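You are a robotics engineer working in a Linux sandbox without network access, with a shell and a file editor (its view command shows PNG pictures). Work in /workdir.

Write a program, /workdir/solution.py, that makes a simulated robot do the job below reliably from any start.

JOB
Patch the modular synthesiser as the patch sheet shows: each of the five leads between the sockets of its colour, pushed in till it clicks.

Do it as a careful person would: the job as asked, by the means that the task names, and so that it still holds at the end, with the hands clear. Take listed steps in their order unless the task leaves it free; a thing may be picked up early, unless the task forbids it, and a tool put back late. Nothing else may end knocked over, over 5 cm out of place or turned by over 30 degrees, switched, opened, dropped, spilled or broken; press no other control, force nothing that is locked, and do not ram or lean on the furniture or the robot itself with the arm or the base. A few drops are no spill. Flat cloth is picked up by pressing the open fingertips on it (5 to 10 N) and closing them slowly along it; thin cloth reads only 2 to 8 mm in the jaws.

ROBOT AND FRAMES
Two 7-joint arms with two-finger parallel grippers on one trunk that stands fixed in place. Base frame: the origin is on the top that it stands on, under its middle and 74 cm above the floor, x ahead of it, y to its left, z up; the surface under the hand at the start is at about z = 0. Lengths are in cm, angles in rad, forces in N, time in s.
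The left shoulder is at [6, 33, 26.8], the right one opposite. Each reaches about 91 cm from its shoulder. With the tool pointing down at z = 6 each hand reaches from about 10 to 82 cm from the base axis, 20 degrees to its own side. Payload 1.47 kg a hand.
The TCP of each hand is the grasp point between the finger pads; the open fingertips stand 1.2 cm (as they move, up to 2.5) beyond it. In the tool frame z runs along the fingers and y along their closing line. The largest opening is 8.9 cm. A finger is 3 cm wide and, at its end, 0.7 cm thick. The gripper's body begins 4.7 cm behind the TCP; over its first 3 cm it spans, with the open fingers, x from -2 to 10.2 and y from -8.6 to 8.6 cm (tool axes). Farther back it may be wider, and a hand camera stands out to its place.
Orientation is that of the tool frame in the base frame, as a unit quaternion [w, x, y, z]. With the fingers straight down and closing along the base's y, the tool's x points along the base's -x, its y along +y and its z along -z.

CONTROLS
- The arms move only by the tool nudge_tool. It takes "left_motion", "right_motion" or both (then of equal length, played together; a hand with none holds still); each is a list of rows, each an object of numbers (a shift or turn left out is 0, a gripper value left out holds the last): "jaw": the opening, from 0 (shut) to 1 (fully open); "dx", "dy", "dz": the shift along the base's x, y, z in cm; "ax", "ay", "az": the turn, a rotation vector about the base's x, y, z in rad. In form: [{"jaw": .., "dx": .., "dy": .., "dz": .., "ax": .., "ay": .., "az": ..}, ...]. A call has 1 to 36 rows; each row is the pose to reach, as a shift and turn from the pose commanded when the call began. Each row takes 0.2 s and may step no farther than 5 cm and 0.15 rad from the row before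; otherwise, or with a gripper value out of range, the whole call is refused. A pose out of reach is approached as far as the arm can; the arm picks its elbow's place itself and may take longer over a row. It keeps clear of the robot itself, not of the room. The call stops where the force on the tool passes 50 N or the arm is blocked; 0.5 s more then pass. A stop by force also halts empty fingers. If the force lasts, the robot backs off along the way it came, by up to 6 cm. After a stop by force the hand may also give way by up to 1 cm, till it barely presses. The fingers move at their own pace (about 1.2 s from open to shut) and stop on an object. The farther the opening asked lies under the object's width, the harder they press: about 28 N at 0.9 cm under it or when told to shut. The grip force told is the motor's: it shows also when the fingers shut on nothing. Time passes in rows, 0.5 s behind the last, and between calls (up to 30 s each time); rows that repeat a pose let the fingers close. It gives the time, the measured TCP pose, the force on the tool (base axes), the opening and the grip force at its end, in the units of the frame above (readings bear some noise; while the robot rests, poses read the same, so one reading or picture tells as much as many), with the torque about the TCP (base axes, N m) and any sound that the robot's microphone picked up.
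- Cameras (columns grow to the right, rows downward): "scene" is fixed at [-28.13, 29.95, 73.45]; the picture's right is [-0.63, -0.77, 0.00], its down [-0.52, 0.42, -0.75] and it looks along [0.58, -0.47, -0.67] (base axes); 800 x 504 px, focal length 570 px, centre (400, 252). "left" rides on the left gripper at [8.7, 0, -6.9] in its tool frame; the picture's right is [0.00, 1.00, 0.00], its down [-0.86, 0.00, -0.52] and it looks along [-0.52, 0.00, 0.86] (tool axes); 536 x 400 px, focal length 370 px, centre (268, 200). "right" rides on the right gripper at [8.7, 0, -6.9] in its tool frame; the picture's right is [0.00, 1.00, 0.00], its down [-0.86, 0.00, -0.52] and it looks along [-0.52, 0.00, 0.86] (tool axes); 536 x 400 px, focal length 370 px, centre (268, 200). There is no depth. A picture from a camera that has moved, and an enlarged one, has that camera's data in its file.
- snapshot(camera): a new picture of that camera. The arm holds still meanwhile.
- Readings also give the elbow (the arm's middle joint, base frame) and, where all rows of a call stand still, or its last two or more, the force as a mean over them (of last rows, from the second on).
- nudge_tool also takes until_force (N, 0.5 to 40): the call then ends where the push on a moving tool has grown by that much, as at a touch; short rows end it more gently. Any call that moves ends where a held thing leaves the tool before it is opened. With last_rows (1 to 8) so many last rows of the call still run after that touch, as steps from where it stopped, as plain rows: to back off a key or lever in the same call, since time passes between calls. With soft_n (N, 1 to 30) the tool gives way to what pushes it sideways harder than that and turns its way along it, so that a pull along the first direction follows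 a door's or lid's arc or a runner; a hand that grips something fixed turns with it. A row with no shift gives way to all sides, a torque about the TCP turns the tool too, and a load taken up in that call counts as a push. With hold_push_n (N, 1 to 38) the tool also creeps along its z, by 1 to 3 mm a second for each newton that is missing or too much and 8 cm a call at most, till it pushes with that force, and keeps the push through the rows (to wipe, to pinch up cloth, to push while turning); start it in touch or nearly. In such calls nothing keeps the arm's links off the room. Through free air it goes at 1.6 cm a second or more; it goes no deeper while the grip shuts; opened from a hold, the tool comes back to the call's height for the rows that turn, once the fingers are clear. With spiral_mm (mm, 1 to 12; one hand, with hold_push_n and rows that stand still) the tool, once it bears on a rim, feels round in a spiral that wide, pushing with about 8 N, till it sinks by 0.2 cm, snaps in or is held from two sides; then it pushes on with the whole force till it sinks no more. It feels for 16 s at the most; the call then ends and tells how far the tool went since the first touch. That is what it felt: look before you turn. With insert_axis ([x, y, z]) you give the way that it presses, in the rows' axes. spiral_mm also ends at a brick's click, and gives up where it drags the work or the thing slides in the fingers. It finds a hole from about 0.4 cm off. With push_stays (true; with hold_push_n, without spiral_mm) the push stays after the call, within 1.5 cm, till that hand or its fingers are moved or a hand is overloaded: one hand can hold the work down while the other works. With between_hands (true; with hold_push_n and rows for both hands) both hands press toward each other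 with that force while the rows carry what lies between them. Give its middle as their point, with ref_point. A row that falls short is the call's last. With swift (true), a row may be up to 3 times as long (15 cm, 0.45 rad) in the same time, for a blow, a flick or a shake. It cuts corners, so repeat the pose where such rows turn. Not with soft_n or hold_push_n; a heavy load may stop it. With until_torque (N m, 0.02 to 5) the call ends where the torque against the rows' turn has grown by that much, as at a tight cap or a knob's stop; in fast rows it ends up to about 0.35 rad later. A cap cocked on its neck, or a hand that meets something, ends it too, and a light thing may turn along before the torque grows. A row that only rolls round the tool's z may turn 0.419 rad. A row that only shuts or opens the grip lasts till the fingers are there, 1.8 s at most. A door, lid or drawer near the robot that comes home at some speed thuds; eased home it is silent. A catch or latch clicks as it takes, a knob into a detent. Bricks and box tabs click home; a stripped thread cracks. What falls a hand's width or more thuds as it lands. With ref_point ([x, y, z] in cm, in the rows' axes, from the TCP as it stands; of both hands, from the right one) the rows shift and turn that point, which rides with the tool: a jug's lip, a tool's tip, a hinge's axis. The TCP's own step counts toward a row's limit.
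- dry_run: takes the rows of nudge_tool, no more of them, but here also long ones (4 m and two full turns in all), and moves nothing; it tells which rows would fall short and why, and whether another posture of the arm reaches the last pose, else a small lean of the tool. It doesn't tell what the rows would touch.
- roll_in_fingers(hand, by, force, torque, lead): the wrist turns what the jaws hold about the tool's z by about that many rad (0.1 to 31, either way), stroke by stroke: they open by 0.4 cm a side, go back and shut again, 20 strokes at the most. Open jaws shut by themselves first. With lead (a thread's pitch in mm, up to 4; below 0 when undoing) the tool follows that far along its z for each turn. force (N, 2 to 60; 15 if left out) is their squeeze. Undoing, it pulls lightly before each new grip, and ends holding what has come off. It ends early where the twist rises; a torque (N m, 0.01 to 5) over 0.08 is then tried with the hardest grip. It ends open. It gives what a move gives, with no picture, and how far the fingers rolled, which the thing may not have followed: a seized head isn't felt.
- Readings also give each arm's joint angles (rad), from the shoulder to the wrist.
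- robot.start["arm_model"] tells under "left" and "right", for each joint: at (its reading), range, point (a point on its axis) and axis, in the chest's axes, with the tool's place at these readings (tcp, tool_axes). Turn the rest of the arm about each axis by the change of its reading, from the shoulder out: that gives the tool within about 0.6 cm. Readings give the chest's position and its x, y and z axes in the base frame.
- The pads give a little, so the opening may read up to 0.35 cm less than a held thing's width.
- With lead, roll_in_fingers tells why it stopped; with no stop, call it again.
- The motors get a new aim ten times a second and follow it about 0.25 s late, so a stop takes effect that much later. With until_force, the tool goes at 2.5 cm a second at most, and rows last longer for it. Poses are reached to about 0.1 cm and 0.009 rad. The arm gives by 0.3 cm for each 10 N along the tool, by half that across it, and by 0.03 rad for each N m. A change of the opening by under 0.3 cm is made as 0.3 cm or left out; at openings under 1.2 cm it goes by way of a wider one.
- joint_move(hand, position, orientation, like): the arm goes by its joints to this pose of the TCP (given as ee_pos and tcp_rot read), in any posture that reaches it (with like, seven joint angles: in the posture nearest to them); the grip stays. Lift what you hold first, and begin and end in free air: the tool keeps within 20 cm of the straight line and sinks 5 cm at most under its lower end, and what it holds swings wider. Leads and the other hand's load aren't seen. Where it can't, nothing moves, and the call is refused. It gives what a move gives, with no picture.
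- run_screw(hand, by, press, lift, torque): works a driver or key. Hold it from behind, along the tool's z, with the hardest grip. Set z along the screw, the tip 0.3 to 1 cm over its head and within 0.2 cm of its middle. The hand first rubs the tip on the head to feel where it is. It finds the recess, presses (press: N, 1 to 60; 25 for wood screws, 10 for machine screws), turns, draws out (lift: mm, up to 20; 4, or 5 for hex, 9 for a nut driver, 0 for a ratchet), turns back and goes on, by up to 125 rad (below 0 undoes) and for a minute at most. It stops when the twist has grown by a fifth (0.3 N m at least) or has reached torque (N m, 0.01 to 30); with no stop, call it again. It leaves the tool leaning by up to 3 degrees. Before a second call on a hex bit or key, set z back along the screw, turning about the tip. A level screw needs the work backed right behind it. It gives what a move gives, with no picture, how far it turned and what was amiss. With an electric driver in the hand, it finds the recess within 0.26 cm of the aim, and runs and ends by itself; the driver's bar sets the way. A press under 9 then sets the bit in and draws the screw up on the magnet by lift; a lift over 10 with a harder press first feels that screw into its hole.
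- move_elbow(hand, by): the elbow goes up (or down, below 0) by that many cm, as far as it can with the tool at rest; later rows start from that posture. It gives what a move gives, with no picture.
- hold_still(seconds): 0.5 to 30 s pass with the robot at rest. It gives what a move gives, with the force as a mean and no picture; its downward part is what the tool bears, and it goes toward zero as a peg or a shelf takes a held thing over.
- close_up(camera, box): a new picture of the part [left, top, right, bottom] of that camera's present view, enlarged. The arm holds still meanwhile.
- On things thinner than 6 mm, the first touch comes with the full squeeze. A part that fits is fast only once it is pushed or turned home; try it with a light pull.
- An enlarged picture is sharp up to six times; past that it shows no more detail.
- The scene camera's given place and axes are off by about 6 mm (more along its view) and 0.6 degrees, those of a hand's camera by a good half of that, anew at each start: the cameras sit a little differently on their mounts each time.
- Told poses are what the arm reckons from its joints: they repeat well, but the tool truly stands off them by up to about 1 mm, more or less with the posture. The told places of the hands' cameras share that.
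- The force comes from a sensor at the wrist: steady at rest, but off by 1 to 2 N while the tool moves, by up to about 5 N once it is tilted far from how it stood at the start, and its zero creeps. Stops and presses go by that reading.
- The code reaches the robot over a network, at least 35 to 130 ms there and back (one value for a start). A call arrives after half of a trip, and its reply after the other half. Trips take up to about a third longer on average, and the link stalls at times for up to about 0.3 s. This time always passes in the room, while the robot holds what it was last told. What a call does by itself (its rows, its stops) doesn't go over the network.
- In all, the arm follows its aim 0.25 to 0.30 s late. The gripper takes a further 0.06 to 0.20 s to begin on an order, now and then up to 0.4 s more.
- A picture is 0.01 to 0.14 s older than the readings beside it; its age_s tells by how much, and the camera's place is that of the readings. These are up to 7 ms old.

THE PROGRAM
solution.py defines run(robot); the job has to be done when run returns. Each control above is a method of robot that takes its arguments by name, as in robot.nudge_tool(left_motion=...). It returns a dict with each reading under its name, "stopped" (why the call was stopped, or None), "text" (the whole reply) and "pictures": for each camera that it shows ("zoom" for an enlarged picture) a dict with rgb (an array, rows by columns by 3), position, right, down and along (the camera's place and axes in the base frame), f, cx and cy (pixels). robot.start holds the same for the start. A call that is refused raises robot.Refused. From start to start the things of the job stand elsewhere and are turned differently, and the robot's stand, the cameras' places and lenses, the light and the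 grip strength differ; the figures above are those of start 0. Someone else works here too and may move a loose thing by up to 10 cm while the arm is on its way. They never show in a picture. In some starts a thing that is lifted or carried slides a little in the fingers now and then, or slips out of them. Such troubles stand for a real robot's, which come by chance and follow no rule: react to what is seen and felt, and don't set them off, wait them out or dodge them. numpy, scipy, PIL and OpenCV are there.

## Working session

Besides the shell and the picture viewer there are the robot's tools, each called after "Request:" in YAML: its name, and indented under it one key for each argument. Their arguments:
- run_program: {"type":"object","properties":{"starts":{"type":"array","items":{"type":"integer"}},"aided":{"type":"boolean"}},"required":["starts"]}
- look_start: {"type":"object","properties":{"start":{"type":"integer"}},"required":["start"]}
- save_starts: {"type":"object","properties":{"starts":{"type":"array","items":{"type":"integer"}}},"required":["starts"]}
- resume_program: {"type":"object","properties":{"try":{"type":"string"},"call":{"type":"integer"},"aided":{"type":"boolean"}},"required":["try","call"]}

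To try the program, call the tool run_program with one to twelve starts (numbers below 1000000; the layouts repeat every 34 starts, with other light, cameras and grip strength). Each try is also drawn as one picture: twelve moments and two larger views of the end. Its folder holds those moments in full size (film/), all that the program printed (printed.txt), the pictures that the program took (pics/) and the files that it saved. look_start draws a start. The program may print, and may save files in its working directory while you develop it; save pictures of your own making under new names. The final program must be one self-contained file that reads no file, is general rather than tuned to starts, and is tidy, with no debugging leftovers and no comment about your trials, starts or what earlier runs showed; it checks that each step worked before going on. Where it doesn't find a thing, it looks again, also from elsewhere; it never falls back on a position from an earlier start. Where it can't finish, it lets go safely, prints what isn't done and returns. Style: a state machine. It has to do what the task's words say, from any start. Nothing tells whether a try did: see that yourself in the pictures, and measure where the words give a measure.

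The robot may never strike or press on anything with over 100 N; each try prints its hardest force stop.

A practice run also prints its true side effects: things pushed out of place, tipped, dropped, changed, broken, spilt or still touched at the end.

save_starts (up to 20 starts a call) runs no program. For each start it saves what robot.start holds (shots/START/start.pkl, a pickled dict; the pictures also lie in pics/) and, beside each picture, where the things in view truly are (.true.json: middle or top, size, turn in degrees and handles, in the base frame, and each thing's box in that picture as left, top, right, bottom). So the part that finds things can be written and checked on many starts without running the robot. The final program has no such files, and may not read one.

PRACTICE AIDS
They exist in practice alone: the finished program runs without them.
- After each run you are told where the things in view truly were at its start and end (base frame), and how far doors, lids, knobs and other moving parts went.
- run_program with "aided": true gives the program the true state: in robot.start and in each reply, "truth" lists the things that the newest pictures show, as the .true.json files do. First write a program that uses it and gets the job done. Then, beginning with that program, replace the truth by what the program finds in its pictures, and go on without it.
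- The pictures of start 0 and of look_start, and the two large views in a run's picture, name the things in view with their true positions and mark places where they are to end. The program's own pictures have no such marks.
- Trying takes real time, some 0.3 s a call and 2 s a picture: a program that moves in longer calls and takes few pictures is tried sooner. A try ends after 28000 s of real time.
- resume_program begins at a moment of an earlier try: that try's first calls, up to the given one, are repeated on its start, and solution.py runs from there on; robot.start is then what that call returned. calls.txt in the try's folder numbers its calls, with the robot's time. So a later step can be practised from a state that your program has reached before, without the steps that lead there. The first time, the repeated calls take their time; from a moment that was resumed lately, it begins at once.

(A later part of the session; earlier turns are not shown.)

```bash
cd /workdir && ls && wc -l src/*.py dev.py && cat mk.sh
```

```text
all15.sh
base.py
dev.py
dv.py
e1.py
e2.py
e3.py
e4.py
e5.py
e6.py
e7.py
e8.py
e9.py
ed.py
kin.py
lay.py
mk.sh
mont.py
pics
runs
shots
solution.py
src
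start0
t1.py
t10.py
t11.py
t12.py
t13.py
t14.py
t15.py
t16.py
t17.py
t18.py
t19.py
t2.py
t20.py
t21.py
t22.py
t23.py
t24.py
t25.py
t3.py
t4.py
t5.py
t6.py
t7.py
t8.py
t9.py
tmp
x1.py
x2.py
  222 src/a_geom.py
  284 src/b_motion.py
   71 src/c_view.py
  107 src/d_synth.py
   53 src/e_sheet.py
  291 src/f_plug.py
  163 src/g_eyes.py
  260 src/h_plan.py
  471 src/j_job.py
   68 dev.py
 1990 total
# usage: mk.sh [python line ...]  -> dev build
cat src/[a-z]_*.py dev.py > solution.py
for l in "$@"; do echo "$l" >> solution.py; done
python -c "import ast;ast.parse(open('solution.py').read())"
```

```bash
cd /workdir && cat src/a_geom.py src/b_motion.py
```

```text
"""Patch the modular synthesiser as its patch sheet shows.

A plug lies flat but has to go in upright, so both hands work on each lead.
The holder picks one plug up by its pin and lifts it till the other one hangs
free.  The inserter takes the hanging plug and pushes it home, then takes the
held plug over and pushes that one home too.

Lengths are in cm, forces in N and angles in degrees (joint angles in rad).
A pose is [x, y, z, azimuth of the hand's camera, tilt, roll].
"""
import copy
import enum
import itertools
import re

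import cv2
import numpy as np
from scipy import ndimage
from scipy.optimize import least_squares
from scipy.spatial.transform import Rotation

HANDS = ("left", "right")
OTHER = {"left": "right", "right": "left"}
SIDE = {"left": 1, "right": -1}
COLOURS = ("red", "yellow", "green", "blue", "white")
UP = np.array([0.0, 0.0, 1.0])

# The gripper.
OPENING = 8.89
FINGER_REACH = 2.54
FINGER_HALF = 1.5

# A plug, measured along its axis from the front face of its barrel.
PIN_LENGTH, PIN_RADIUS = 1.4, 0.175
BARREL_LENGTH, BARREL_RADIUS = 2.2, 0.6
GUARD_LENGTH, CORD_RADIUS = 1.0, 0.2

# The synthesiser, in its own frame (x to the rear, y to the left).
CASE_HALF = np.array([8.2, 16.0])
PANEL_Z, KNOB_Z = 4.8, 6.4  # the panel's height is that of the sockets' nuts
NUT_HEIGHT = 0.25
SOCKETS = np.array([(x, 12.5 - 5 * c) for x in (0.48, -4.42) for c in range(6)])
KNOBS = np.array([(4.4, 12.5 - 5 * c) for c in range(6)])


class Trouble(Exception):
    """A step did not work out."""


# ----------------------------------------------------------------- geometry

def unit(v):
    return np.asarray(v, float) / np.linalg.norm(v)


def heading(azimuth):
    a = np.radians(azimuth)
    return np.array([np.cos(a), np.sin(a), 0.0])


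def azimuth_of(v):
    return np.degrees(np.arctan2(v[1], v[0]))


def wrap(angle):
    return (angle + 180.0) % 360.0 - 180.0


def turn(rotvec):
    return cv2.Rodrigues(np.asarray(rotvec, float))[0]


def rotvec_of(matrix):
    return cv2.Rodrigues(np.ascontiguousarray(matrix))[0].ravel()


def axes_of(pose):
    """The tool's axes.  At no tilt it points down; tilt > 0 lowers the camera."""
    azimuth, tilt, roll = np.radians(pose[3:])
    return (turn([0, 0, azimuth - np.pi]) @ turn([0, -tilt, 0]) @ turn([roll, 0, 0])
            * [-1, 1, -1])


def angles_of(axes, near=0.0):
    yaw, pitch, roll = Rotation.from_matrix(axes * [-1, 1, -1]).as_euler("ZYX", degrees=True)
    return np.array([near + wrap(yaw + 180 - near), -pitch, roll])


def pose_at(point, azimuth, tilt=0.0, roll=0.0, ref=(0, 0, 0)):
    """The pose that puts the tool's point `ref` at `point`."""
    pose = np.r_[point, azimuth, tilt, roll].astype(float)
    pose[:3] -= axes_of(pose) @ ref
    return pose


def shifted(pose, shift):
    return pose + np.r_[shift, 0, 0, 0]


def to_base(pose, local):
    return pose[:3] + np.asarray(local) @ axes_of(pose).T


def to_tool(pose, point):
    return (np.asarray(point) - pose[:3]) @ axes_of(pose)


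class Frame:
    """The place and turn of a thing that stands on the table."""

    def __init__(self, x, y, yaw):
        self.origin, self.yaw = np.array([x, y, 0.0]), yaw
        self.axes = turn([0, 0, np.radians(yaw)])

    def to_base(self, xy, z=0.0):
        return self.origin + np.asarray(xy) @ self.axes[:, :2].T + z * UP

    def to_local(self, points):
        return (np.asarray(points) - self.origin) @ self.axes


# --------------------------------------------------------------- kinematics

# Balls that cover an arm when it stands straight up: the number of joints
# that carry the ball, its place from the shoulder, and its radius.
ARM_BALLS = np.array([
    (0, 0, 0, -24, 5.2), (0, 0, 0, -19, 5.0), (0, 0, 0, -14, 5.0), (0, 0, 0, -9, 5.2),
    (1, 0, -2, -2, 6.2), (2, 0, 6.5, 0, 5.8), (2, 0, 6, 7, 5.8), (2, 0, 2, 11, 6.0),
    (2, 0, 0, 17, 5.5), (3, 1, 0, 23, 6.0),
    (3, 5.2, 4, 29.3, 5.5), (3, 5.2, -4, 29.3, 5.5), (4, 1, 0, 35, 6.5), (4, -2.5, 0, 42, 5.2),
    (5, -2.5, 0, 49, 4.8), (5, -2.5, 0, 56, 5.8),
    (5, -2.5, 2.5, 63.6, 4.8), (5, -2.5, -2.5, 63.6, 4.8),
    (6, -10.1, 0, 64, 5.0), (6, -10.1, 0, 69.5, 4.6)])
# Balls that cover the hand: place in the tool frame, radius, share of the opening.
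HAND_BALLS = np.array([
    (0, 0, -14, 4.3, 0), (0, 0, -10, 4.0, 0), (0, 2.6, -7, 2.4, 0), (0, -2.6, -7, 2.4, 0),
    (-3.8, 0, -10.2, 2.2, 0), (6.2, 0, -10.2, 1.4, 0), (9.0, 0, -7.3, 2.3, 0),
    (0, 3.4, -4, 1.6, 0.36), (0, -3.4, -4, 1.6, -0.36),
    (0, 0.9, -1.2, 1.6, 0.5), (0, -0.9, -1.2, 1.6, -0.5),
    (0.8, 0.3, 1.6, 0.75, 0.5), (0.8, -0.3, 1.6, 0.75, -0.5),
    (-0.8, 0.3, 1.6, 0.75, 0.5), (-0.8, -0.3, 1.6, 0.75, -0.5)])
RADII = np.r_[ARM_BALLS[:, 4], HAND_BALLS[:, 3]]
TRUNK = slice(0, 10)
MOVING = slice(10, None)
FOREHAND = slice(len(ARM_BALLS) - 4, None)
FINGERS = slice(len(RADII) - 6, None)


class Chain:
    """The kinematics of one arm, solved the way its controller does."""

    def __init__(self, model, chest):
        self.low, self.high = np.array(model["range"]).T
        self.low[3] = 0.55  # the elbow stays bent
        self._set(np.array(model["point"]) + chest, np.array(model["axis"]),
                  np.array(model["tcp"]) + chest, np.array(model["tool_axes"]).T)
        tcp, axes, points, joint_axes, _, _ = self.forward(-np.array(model["at"]))
        self._set(points, joint_axes, tcp, axes)
        self.shoulder = points[0]

    def _set(self, points, joint_axes, tcp, axes):
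        self.points, self.tcp, self.axes = points, tcp, axes
        self.joint_axes = joint_axes / np.linalg.norm(joint_axes, axis=1)[:, None]
        self.cross = np.array([np.cross(np.eye(3), a) for a in self.joint_axes])
        self.cross2 = self.cross @ self.cross

    def forward(self, q):
        steps = (np.eye(3) + np.sin(q)[:, None, None] * self.cross
                 + (1 - np.cos(q))[:, None, None] * self.cross2)
        turns, shifts = np.empty((8, 3, 3)), np.zeros((8, 3))
        turns[0] = np.eye(3)
        points = np.empty((7, 3))
        for i in range(7):
            points[i] = turns[i] @ self.points[i] + shifts[i]
            turns[i + 1] = turns[i] @ steps[i]
            shifts[i + 1] = points[i] - turns[i + 1] @ self.points[i]
        joint_axes = np.einsum("nij,nj->ni", turns[:7], self.joint_axes)
        return (turns[7] @ self.tcp + shifts[7], turns[7] @ self.axes,
                points, joint_axes, turns, shifts)

    def solve(self, pose, q, free=np.ones(7), rounds=25):
        """The joint angles near q that reach the pose, or None.  Limits are not heeded."""
        goal = axes_of(pose)
        for _ in range(rounds):
            tcp, axes, points, a, _, _ = self.forward(q)
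            error = np.r_[(pose[:3] - tcp) / 30, rotvec_of(goal @ axes.T)]
            if np.abs(error).max() < 2e-3:
                return q
            lever = (tcp - points) / 30
            jacobian = free * np.vstack([(a[:, [1, 2, 0]] * lever[:, [2, 0, 1]]
                                          - a[:, [2, 0, 1]] * lever[:, [1, 2, 0]]).T, a.T])
            step = jacobian.T @ np.linalg.solve(jacobian @ jacobian.T + 1e-4 * np.eye(6), error)
            q = q + step * min(1, 0.5 / np.abs(step).max())
        return None

    def posture(self, pose, swivel):
        """The posture for a pose with the elbow up and the third joint at `swivel`, or None."""
        wrist = to_base(pose, (0, 0, -22)) - self.shoulder
        stretch = np.clip(np.linalg.norm(wrist) / 66, 0.15, 0.95)
        bend = np.pi - 2 * np.arcsin(stretch)
        lean = np.arctan2(np.hypot(*wrist[:2]), wrist[2]) - bend / 2
        outward = np.arctan2(wrist[1], wrist[0]) * self.joint_axes[0, 2]
        q = np.array([outward - swivel, lean, swivel, bend, 0, np.pi - lean - bend, 0])
        _, axes, _, joint_axes, _, _ = self.forward(q)
        along, x, goal = joint_axes[6], axes[:, 0], axes_of(pose)[:, 0]
        q[6] = np.arctan2(np.cross(x, goal) @ along, x @ goal)
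        q = self.solve(pose, q, np.arange(7) != 2)
        if q is None:
            return None
        q[::2] = (q[::2] + np.pi) % (2 * np.pi) - np.pi
        return q if self.slack(q) > 0.1 else None

    def slack(self, q):
        """How far the nearest joint is from its limit."""
        return min((q - self.low).min(), (self.high - q).min())

    def balls(self, q, opening):
        tcp, axes, _, _, turns, shifts = self.forward(q)
        link = ARM_BALLS[:, 0].astype(int)
        arm = np.einsum("nij,nj->ni", turns[link], ARM_BALLS[:, 1:4] + self.shoulder) + shifts[link]
        hand = HAND_BALLS[:, :3] + np.outer(HAND_BALLS[:, 4], [0, opening, 0])
        return np.vstack([arm, tcp + hand @ axes.T])


# ------------------------------------------------------------------- motion

SHEET_HALF, SHEET_DEPTH, SHEET_HEIGHT = 21.0, 10.6, 29.5
SHEET_LEAN = np.radians(15.0)
MAST = np.array([(0, 0, 2, 4.6), (0, 0, 6, 4.0)]
                + [(x, 0, 9.3, 3.0) for x in (5.2, 2, -2, -7)]
                + [(-0.27 * h, 0, 10 + h, 3.0) for h in range(4, 56, 5)]
                + [(-12, 0, 74, 9.0)])


def box_distance(points, low, high):
    beyond = np.maximum(np.asarray(low) - points, points - np.asarray(high))
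    return np.linalg.norm(np.maximum(beyond, 0), axis=-1) + np.minimum(beyond.max(-1), 0)


def ball_distance(a, a_radii, b, b_radii):
    return (np.linalg.norm(a[:, None] - b[None], axis=-1) - a_radii[:, None] - b_radii).min()


class Room:
    """What the arms have to keep clear of."""

    def __init__(self):
        self.synth = None
        self.sheet = None
        self.cord_height = 0.0
        self.cord = np.zeros((0, 3))

    def hides(self, eye, point):
        """Whether something that stands on the table is in the way of a look at a point."""
        points = point + np.linspace(0, 1, 60)[:, None] ** 2 * (eye - point)
        shoulders = np.array([(6, 33), (6, -33), (0, 0)])
        radii = np.where(points[:, 2:] < 3, [7.6, 7.6, 5.2], [5.5, 5.5, 3.5])
        hidden = (np.linalg.norm(points[:, None, :2] - shoulders, axis=-1) < radii).any(1)
        hidden &= points[:, 2] < 25
        hidden |= box_distance(self.synth.to_local(points), np.r_[-CASE_HALF, 0], np.r_[CASE_HALF, 5.1]) < 0
        if self.sheet is not None:
            hidden |= self.sheet_distance(points) <= 0
        return hidden.any()

    def sheet_distance(self, points):
        """The distance from the sheet and from the wall behind it."""
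        if self.sheet is None:
            return np.minimum(box_distance(points, (35, -45, 0), (60, 35, 30)), 44 - points[:, 0])
        x, y, z = self.sheet.to_local(points).T
        face = z * np.sin(SHEET_LEAN) - x * np.cos(SHEET_LEAN)
        outside = np.maximum(np.c_[face, np.abs(y) - SHEET_HALF, z - SHEET_HEIGHT], 0)
        return np.minimum(np.linalg.norm(outside, axis=1), SHEET_DEPTH + 0.5 - x)

    def clearance(self, balls, working):
        """The least gap of one arm.  A working hand may come near its work."""
        points, radii = balls[MOVING], RADII[MOVING]
        gap = ball_distance(points, radii, MAST[:, :3], MAST[:, 3])
        gap = min(gap, (self.sheet_distance(points) - radii).min())
        if len(self.cord) and not working:
            gap = min(gap, ball_distance(points, radii, self.cord, 1.0))
        low = points[:, 2] - radii - (0.0 if working else 6.0)
        gap = min(gap, low[:-6].min() if working else low.min())
        if self.synth is not None:
            local = self.synth.to_local(points)
            top = PANEL_Z - 0.4 if working else max(KNOB_Z, self.cord_height)
            case = box_distance(local, np.r_[-CASE_HALF, 0], np.r_[CASE_HALF, top])
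            knobs = box_distance(local, (3.6, -13.4, 0), (5.2, 13.4, KNOB_Z))
            gap = min(gap, (np.minimum(case, knobs) - radii).min())
        return gap


class Arms:
    """Both arms: readings, checked straight moves and routes through free air."""

    def __init__(self, robot, room):
        self.robot, self.room = robot, room
        chest = np.array(robot.start["chest position"])
        self.chain = {h: Chain(robot.start["arm_model"][h], chest) for h in HANDS}
        self.pose = {h: np.array([0, 0, 0, 180.0, 0, 0]) for h in HANDS}
        self.q, self.width, self.force = {}, {}, {}
        self.random = np.random.default_rng(0)
        self.sounds = set()
        self._read(robot.start)
        self.home = {h: self.chain[h].posture(np.array([25, 50 * SIDE[h], 40, 45 * SIDE[h], 0, 0]), 0)
                     for h in HANDS}

    def _read(self, reply):
        for hand in HANDS:
            w, x, y, z = reply[hand + "_tcp_rot"]
            axes = Rotation.from_quat([x, y, z, w]).as_matrix()
            self.pose[hand] = np.r_[reply[hand + "_ee_pos"], angles_of(axes, self.pose[hand][3])]
            self.q[hand] = np.array(reply[hand + "_joint angles"], float)
            self.width[hand] = reply[hand + "_grip_width"]
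            self.force[hand] = np.array(reply[hand + "_wrist_force"], float)

    def call(self, control, **arguments):
        try:
            reply = getattr(self.robot, control)(**arguments)
        except self.robot.Refused as refusal:
            raise Trouble(f"{control} was refused: {refusal}")
        if "left_ee_pos" in reply:
            self._read(reply)
        self.sounds.update(re.findall(r"\w+", " ".join(re.findall(r"heard:(.*)", reply["text"]))))
        return reply

    # Foreseeing moves.

    def gap(self, q, working=False, openings=None, moving=HANDS):
        """The least gap of the moving arms to the room, themselves and the other arm."""
        openings = {**self.width, **(openings or {})}
        balls = {h: self.chain[h].balls(q[h], openings[h]) for h in q}
        gaps = []
        for hand, b in balls.items():
            if hand in moving:
                gaps.append(self.room.clearance(b, working))
                gaps.append(ball_distance(b[FOREHAND], RADII[FOREHAND], b[TRUNK], RADII[TRUNK]) - 1.2)
        if len(balls) == 2:
            keep = slice(0, -8) if working else slice(None)
            left, right = balls["left"], balls["right"]
            gaps.append(ball_distance(left[keep], RADII[keep], right, RADII))
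            gaps.append(ball_distance(left, RADII, right[keep], RADII[keep]))
        return min(gaps)

    def trace(self, steps, q, openings=None, margin=0.1):
        """The joint angles after straight moves near the work, or None where they would not do."""
        q = dict(q)
        for goals in steps:
            starts = {h: self.pose_of(h, q[h], goals[h][3]) for h in goals}
            least = min(margin, self.gap(q, True, openings, goals) - 0.1)
            slack = {h: min(0.03, self.chain[h].slack(q[h]) - 0.01) for h in goals}
            count = max(row_count(starts[h], goals[h], 4.0, 10.0) for h in goals)
            for i in range(1, count + 1):
                for hand in goals:
                    before = q[hand]
                    q[hand] = self.chain[hand].solve(starts[hand] + (goals[hand] - starts[hand]) * i / count, before)
                    if q[hand] is None or self.chain[hand].slack(q[hand]) < slack[hand] \
                            or np.abs(q[hand] - before).max() > 0.7:
                        return None
                if self.gap(q, True, openings, goals) < least:
                    return None
        return q

    def pose_of(self, hand, q, near):
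        tcp, axes = self.chain[hand].forward(q)[:2]
        return np.r_[tcp, angles_of(axes, near)]

    def can_follow(self, hand, poses):
        """Whether a hand can go straight through some poses from where it is."""
        return self.trace([{hand: pose} for pose in poses], self.q) is not None

    def stances(self, hand, pose, others, then=(), jaw=None):
        """Postures for a pose from which the moves `then` are possible too, with those they end in."""
        openings = {hand: jaw or self.width[hand]}
        for swivel in (0, 0.7, -0.7):
            q = {**others, hand: self.chain[hand].posture(pose, swivel)}
            if q[hand] is not None and self.gap(q, True, openings, [hand]) > 1.0:
                last = self.trace([{hand: p} for p in then], q, openings, 0.25)
                if last:
                    yield q[hand], last[hand]

    def swings(self, hand, start, goal, margin, floor):
        """Whether one arm can go from one posture straight to another through free air."""
        count = int(np.ceil((np.abs(goal - start) * (16, 16, 12, 12, 7, 7, 3)).max())) + 1
        shares = np.arange(1, count + 1) / count
        for share in np.r_[shares[2::3], shares[::3], shares[1::3]]:
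            q = start + (goal - start) * share
            if self.chain[hand].forward(q)[0][2] < floor or self.gap({**self.q, hand: q}, moving=[hand]) < margin:
                return False
        return True

    def route(self, hand, goal, floor=0.0):
        """Postures that lead an arm to a posture with its tool above `floor`, or None."""
        start = self.q[hand]
        margin = min([1.5] + [self.gap({**self.q, hand: q}, moving=[hand]) - 0.4 for q in (start, goal)])
        if self.swings(hand, start, goal, margin, floor):
            return [goal]
        trees = [[start]], [[goal]]
        for attempt in range(90):
            share = self.random.uniform(-0.1, 1.1, 7) if attempt > 1 else np.full(7, attempt)
            via = start + (goal - start) * share
            via[1:6] = (-0.8, 0, 2.0, 0, 1.85) + self.random.normal(0, min(0.3, 0.03 * attempt), 5)
            if attempt % 3 == 2:
                via[0] += self.random.normal(0, 0.6)
            if self.chain[hand].slack(via) < 0.1 or self.gap({**self.q, hand: via}, moving=[hand]) < 1.5:
                continue
            ways = []
            for tree in trees:
                near = sorted(tree, key=lambda way: np.abs(way[-1] - via)[:6].sum() + len(way))[:3]
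                ways.append(next((w + [via] for w in near if self.swings(hand, w[-1], via, margin, floor)), None))
                if ways[-1]:
                    tree.append(ways[-1])
            if all(ways):
                return ways[0][1:] + ways[1][-2::-1]
        return None

    # Moving.

    def travel(self, hand, goal, then=(), jaw=None, floor=0.0):
        """Bring a hand through free air to a pose from which the moves `then` are possible.

        Tells whether there was a way.
        """
        return any(self.swing(hand, q, floor) for q, _ in self.stances(hand, goal, self.q, then, jaw))

    def swing(self, hand, goal, floor=0.0):
        """Bring an arm through free air to a posture.  Tells whether there was a way."""
        for via in self.route(hand, goal, floor) or ():
            start = self.q[hand]
            count = int(np.ceil(np.abs(via - start)[:6].max() / 1.0))
            for i in range(1, count + 1):
                q = start + (via - start) * i / count
                tcp, axes = self.chain[hand].forward(q)[:2]
                x, y, z, w = Rotation.from_matrix(axes).as_quat()
                reply = self.call("joint_move", hand=hand, position=tcp.tolist(),
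                                  orientation=[w, x, y, z], like=q.tolist())
                if reply["stopped"]:
                    raise Trouble(reply["stopped"])
            if via is goal:
                return True
        return False

    def move(self, goals, jaw=None, step=4.0, rest=0, attempts=2, **options):
        """Move in a straight line.  Tells whether a touch that was felt for ended it."""
        goals = {h: np.r_[g[:3], self.pose[h][3] + wrap(g[3] - self.pose[h][3]), g[4:]]
                 for h, g in goals.items()}
        starts = {h: self.pose[h].copy() for h in goals}
        count = max(row_count(starts[h], goals[h], step, 7.5) for h in goals)
        shares = list(np.arange(1, count + 1) / count) + [1.0] * rest
        for first in range(0, len(shares), 36):
            part = shares[first:first + 36]
            motion = {h + "_motion": self.rows(h, [starts[h] + (goals[h] - starts[h]) * s
                                                   for s in part], jaw) for h in goals}
            reply = self.call("nudge_tool", **motion, **options)
            if reply["stopped"]:
                if "until_force" in options and "left the tool" not in reply["stopped"]:
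                    return True
                raise Trouble(reply["stopped"])
        for hand, goal in goals.items():
            if attempts and (np.linalg.norm(self.pose[hand][:3] - goal[:3]) > 0.5
                             or np.abs(wrap(self.pose[hand][3:] - goal[3:])).max() > 3):
                if attempts == 1:
                    raise Trouble(f"the {hand} hand fell short")
                return self.move(goals, jaw, step, rest, attempts - 1, **options)
        return False

    def rows(self, hand, poses, jaw=None):
        here = self.pose[hand]
        back = axes_of(here).T
        rows = []
        for pose in poses:
            values = np.r_[pose[:3] - here[:3], rotvec_of(axes_of(pose) @ back)]
            rows.append(dict(zip(("dx", "dy", "dz", "ax", "ay", "az"), map(float, values))))
            if jaw is not None:
                rows[-1]["jaw"] = float(jaw / OPENING)
        return rows

    def grip(self, hand, opening):
        """Set the fingers and tell how far apart they came to rest."""
        self.call("nudge_tool", **{hand + "_motion": [{"jaw": float(opening / OPENING)}] * 3})
        return self.width[hand]

    def press(self, hand, force, rows=5, **options):
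        """Push straight down for a while."""
        self.call("nudge_tool", **{hand + "_motion": [{}] * rows}, hold_push_n=force, insert_axis=[0, 0, -1], **options)

    def at_home(self, hand):
        return np.abs(self.q[hand] - self.home[hand]).max() < 0.12

    def go_home(self, hand):
        if not self.at_home(hand) and not self.swing(hand, self.home[hand]):
            raise Trouble(f"the {hand} hand has no way back")

    def leave(self, hand, poses):
        """Go through poses that lead away from the work, as far as the arm gets."""
        for pose in poses:
            here = self.pose[hand]
            reachable = (here + (pose - here) * share for share in (1, 0.7, 0.4, 0.2))
            goal = next((p for p in reachable if self.can_follow(hand, [p])), None)
            if goal is not None:
                self.move({hand: goal}, step=1.5, attempts=0)


def row_count(start, goal, step, angle):
    change = goal - start
    spin = np.hypot(change[3], change[4]) + abs(change[5])
    return max(1, int(np.ceil(max(np.linalg.norm(change[:3]) / step, spin / angle))))
```

```bash
cd /workdir && cat src/c_view.py src/d_synth.py src/e_sheet.py
```

```text
# ----------------------------------------------------------------- pictures

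CAMERA_IN_TOOL = np.array([8.7, 0.0, -6.9])
CAMERA_PITCH = 31.0


def camera_pose(target, distance, azimuth, tilt):
    """The pose in which a hand's camera looks at a point from that far."""
    pitch = np.radians(CAMERA_PITCH)
    ahead = CAMERA_IN_TOOL + distance * np.array([-np.sin(pitch), 0, np.cos(pitch)])
    return pose_at(target, azimuth, tilt, ref=ahead)


class View:
    """A picture with its camera.  `mount` corrects the camera's told place and axes."""

    def __init__(self, picture, camera, mount=np.zeros(6), cast=None):
        self.rgb = np.asarray(picture["rgb"], np.float32)
        self.camera = camera
        self.cast = colour_cast([self]) if cast is None else cast
        self.f = float(picture["f"])
        self.centre = np.array([picture["cx"], picture["cy"]], float) - 0.5
        self.told_place = np.array(picture["position"], float)
        self.told_axes = np.array([picture[k] for k in ("right", "down", "along")], float).T
        self.correct(mount)

    def correct(self, mount):
        self.place = self.told_place + self.told_axes @ mount[:3]
        self.axes = self.told_axes @ turn(mount[3:])

    def in_tool(self, pose):
        """The same picture, with its camera given in the frame of the hand at a pose."""
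        view = copy.copy(self)
        view.place, view.axes = to_tool(pose, self.place), axes_of(pose).T @ self.axes
        return view

    def project(self, points):
        local = (np.asarray(points) - self.place) @ self.axes
        return self.centre + self.f * local[..., :2] / np.maximum(local[..., 2:], 1e-3)

    def ray(self, pixels):
        flat = (np.asarray(pixels, float) - self.centre) / self.f
        return np.concatenate([flat, np.ones_like(flat[..., :1])], -1) @ self.axes.T

    def on_level(self, pixels, z):
        ray = self.ray(pixels)
        return self.place + ray * (z - self.place[2]) / ray[..., 2:]

    def scale(self, point):
        """Pixels for each cm at that point."""
        return self.f / ((np.asarray(point) - self.place) @ self.axes[:, 2])

    def shows(self, points, border=0):
        return self.covers(self.project(points), border)

    def covers(self, pixels, border):
        return ((pixels >= border) & (pixels <= np.array(self.rgb.shape[1::-1]) - 1 - border)).all(-1)

    def sample(self, points, image=None):
        return sample(self.rgb if image is None else image, self.project(points))


def sample(image, pixels):
    """The picture's values at any array of pixel places."""
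    pixels = np.asarray(pixels, np.float32)
    flat = pixels.reshape(-1, 2)
    padded = np.concatenate([flat, np.zeros((-len(flat) % 512, 2), np.float32)]).reshape(-1, 512, 2)
    values = cv2.remap(image, padded, None, cv2.INTER_LINEAR, borderMode=cv2.BORDER_REPLICATE)
    return values.reshape(-1, *image.shape[2:])[:len(flat)].reshape(pixels.shape[:-1] + image.shape[2:])


# -------------------------------------------------- finding the synthesiser

def level_grid(x_range, y_range, z, density):
    """Points of a level plane, as an image with x along its rows."""
    xs = np.arange(x_range[0], x_range[1], 1 / density)
    ys = np.arange(y_range[0], y_range[1], 1 / density)
    return np.stack(np.broadcast_arrays(xs[:, None], ys[None], z), -1)


def polar_grid(radius, density):
    n = int(radius * density)
    x, y = np.mgrid[-n:n + 1, -n:n + 1] / density
    return np.hypot(x, y), np.arctan2(y, x)


def mean_under(image, weights):
    return cv2.filter2D(image, -1, (weights / weights.sum()).astype(np.float32),
                        borderType=cv2.BORDER_REPLICATE)


def ring_contrast(grey, density, inner=0.33, outer=0.62):
    """How much darker than all around it a ring is, for each place of an image."""
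    r, angle = polar_grid(outer + 0.45, density)
    ring = (r >= inner) & (r < outer - 0.03)
    around = (r > outer + 0.05) & (r < outer + 0.38)
    contrasts = []
    for middle in np.arange(4) * np.pi / 2:
        quarter = np.cos(angle - middle) > 0.6
        light = mean_under(grey, around & quarter)
        contrasts.append((light - mean_under(grey, ring & quarter)) / (light + 15))
    return np.min(contrasts, 0)


def search_synth(view):
    """The rough frame of the synthesiser from its pattern of sockets and knobs, and a score."""
    density = 6
    grid = level_grid((4, 46), (-52, 38), PANEL_Z, density)
    maps = []
    for lift, inner, outer, spread in ((0.0, 0.3, 0.62, 3), (0.9, 0.0, 0.9, 5)):
        points = grid + lift * UP
        contrast = ring_contrast(view.sample(points).mean(-1), density, inner, outer)
        contrast = np.clip(contrast, 0, 0.3) * view.shows(points, 3)
        maps.append(cv2.GaussianBlur(cv2.dilate(contrast, np.ones((spread, spread))), (0, 0), 1))
    best = (0.0, None)
    for yaw in np.arange(-45, 45.1, 1.0):
        frame = Frame(0, 0, yaw)
        total = sum(np.roll(layer, -np.round(spot[:2] * density).astype(int), (0, 1))
                    for layer, spots in zip(maps, (SOCKETS, KNOBS)) for spot in frame.to_base(spots))
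        i, j = np.unravel_index(total.argmax(), total.shape)
        if total[i, j] > best[0]:
            best = (total[i, j], Frame(*grid[i, j, :2], yaw))
    return best[1], best[0] / (0.3 * (len(SOCKETS) + len(KNOBS)))


def peak_of(score):
    """The place of an image's highest value, finer than a pixel."""
    i, j = np.unravel_index(score[1:-1, 1:-1].argmax(), np.subtract(score.shape, 2))
    near = score[i:i + 3, j:j + 3]
    fine = [0.5 * (a - c) / min(a - 2 * b + c, -1e-9) for a, b, c in (near[:, 1], near[1])]
    return np.array([i + 1, j + 1]) + np.clip(fine, -1, 1)


def spot_rings(view, frame, reach=0.9):
    """The pixels of those sockets that a picture shows free near their expected places."""
    density, found = 20, {}
    half = reach + 1.1
    r, _ = polar_grid(1.0, density)
    for index, centre in enumerate(frame.to_base(SOCKETS, PANEL_Z)):
        if not view.shows(centre, 0.9 * view.scale(centre)) or view.scale(centre) < 6:
            continue
        grid = centre + level_grid((-half, half), (-half, half), 0.0, density)
        grey = view.sample(grid).mean(-1)
        contrast = ring_contrast(grey, density)[22:-22, 22:-22]
        if contrast.max() < 0.25:
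            continue
        edge = mean_under(grey, (r > 0.62) & (r < 0.87)) - mean_under(grey, (r > 0.37) & (r < 0.62))
        edge = cv2.GaussianBlur(edge, (0, 0), 1.0)[22:-22, 22:-22]
        place = peak_of(np.where(ndimage.maximum_filter(contrast, 7) == contrast.max(), edge, 0))
        found[index] = view.project(grid[22, 22] + np.r_[place / density, 0])
    return found


def fit_synth(sightings, frame, mounts=None):
    """Fit the frame to (view, rings) pairs; with `mounts` also the cameras' mounts.

    Gives the frame, the mounts and the number of rings that agree.
    """
    cameras = sorted(mounts or ())
    spread = np.array([0.35] * 3 + [0.007] * 3)

    def misses(values):
        sockets = Frame(*values[:3]).to_base(SOCKETS, PANEL_Z)
        parts = []
        for view, rings in sightings:
            if cameras:
                view.correct(values[3:].reshape(-1, 6)[cameras.index(view.camera)] * spread)
            for index, pixel in rings.items():
                parts.append((view.project(sockets[index]) - pixel) / view.scale(sockets[index]))
        return np.reshape(parts, (-1, 2))

    start = np.concatenate([frame.origin[:2], [frame.yaw]] + [mounts[c] / spread for c in cameras])
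    values = least_squares(lambda v: np.r_[misses(v).ravel() / 0.08, 0.5 * v[3:]], start,
                           loss="soft_l1").x
    agreeing = int((np.linalg.norm(misses(values), axis=1) < 0.2).sum())
    return Frame(*values[:3]), dict(zip(cameras, values[3:].reshape(-1, 6) * spread)), agreeing


# -------------------------------------------------- reading the patch sheet

# The spots of the sheet's diagram: how far up its face, and how far to the left.
SHEET_SPOTS = np.c_[SOCKETS[:, 0] + 19.7, SOCKETS[:, 1]]
# The inks, as shares of the paper's red, green and blue.
INKS = {"red": (0.85, 0.22, 0.2), "yellow": (1.0, 0.8, 0.17), "green": (0.27, 0.65, 0.38),
        "blue": (0.2, 0.43, 0.88), "white": (1.0, 1.0, 1.0), None: (0.2, 0.2, 0.23)}


def on_sheet(places, spots):
    """Where spots of the face lie, for sheets at places (x, y, yaw)."""
    places = np.asarray(places, float)[..., None, :]
    c, s = np.cos(np.radians(places[..., 2])), np.sin(np.radians(places[..., 2]))
    back, left = spots[:, 0] * np.sin(SHEET_LEAN), spots[:, 1]
    return np.stack(np.broadcast_arrays(places[..., 0] + c * back - s * left,
                                        places[..., 1] + s * back + c * left,
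                                        spots[:, 0] * np.cos(SHEET_LEAN)), -1)


def read_sheet(view):
    """The sheet's frame and the two sockets of each colour, or None."""
    density = 0.95 * view.scale(view.place + view.axes[:, 2] * (42 - view.place[0]) / view.axes[0, 2])
    logs = np.log(view.rgb + 15)
    r, angle = polar_grid(1.4, density)
    middle = mean_under(logs, r < 0.5)
    steps = [np.linalg.norm(middle - mean_under(logs, (r > 0.9) & (r < 1.3) & (np.cos(angle - a) > 0.8)),
                            axis=-1) for a in np.arange(6) * np.pi / 3]
    discs = np.minimum(np.sort(steps, 0)[1], 0.4)

    place = np.array([38.0, -5.0, 0.0])
    for spans, pitch in (((12, 36, 20), (0.7, 0.4, 2.5)), ((1.0, 0.6, 3), (0.15, 0.1, 0.5))):
        places = place + np.stack(np.meshgrid(*[np.arange(-a, a + b, b) for a, b in zip(spans, pitch)]),
                                  -1).reshape(-1, 3)
        spots = on_sheet(places, SHEET_SPOTS)
        scores = (view.sample(spots, discs) * view.shows(spots, 3)).mean(1)
        place = places[scores.argmax()]
    if scores.max() < 0.27:
        return None

    smooth = cv2.GaussianBlur(view.rgb, (0, 0), 0.15 * density)
    margins = on_sheet(place, np.array([(s, y) for s in (13.5, 15, 16.5) for y in (-17, 17)]))
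    paper = np.percentile(view.sample(margins, smooth), 70, axis=0)
    seen = np.log((view.sample(on_sheet(place, SHEET_SPOTS), smooth) + 15) / (paper + 15))
    inks = np.log((np.array(list(INKS.values())) * paper + 15) / (paper + 15))
    change = seen[:, None] - inks
    change -= 0.5 * change.mean(-1, keepdims=True)
    names = [list(INKS)[i] for i in np.linalg.norm(change, axis=-1).argmin(1)]
    patch = {colour: [i for i, name in enumerate(names) if name == colour] for colour in COLOURS}
    if any(len(ends) != 2 for ends in patch.values()):
        return None
    return Frame(*place), patch
```

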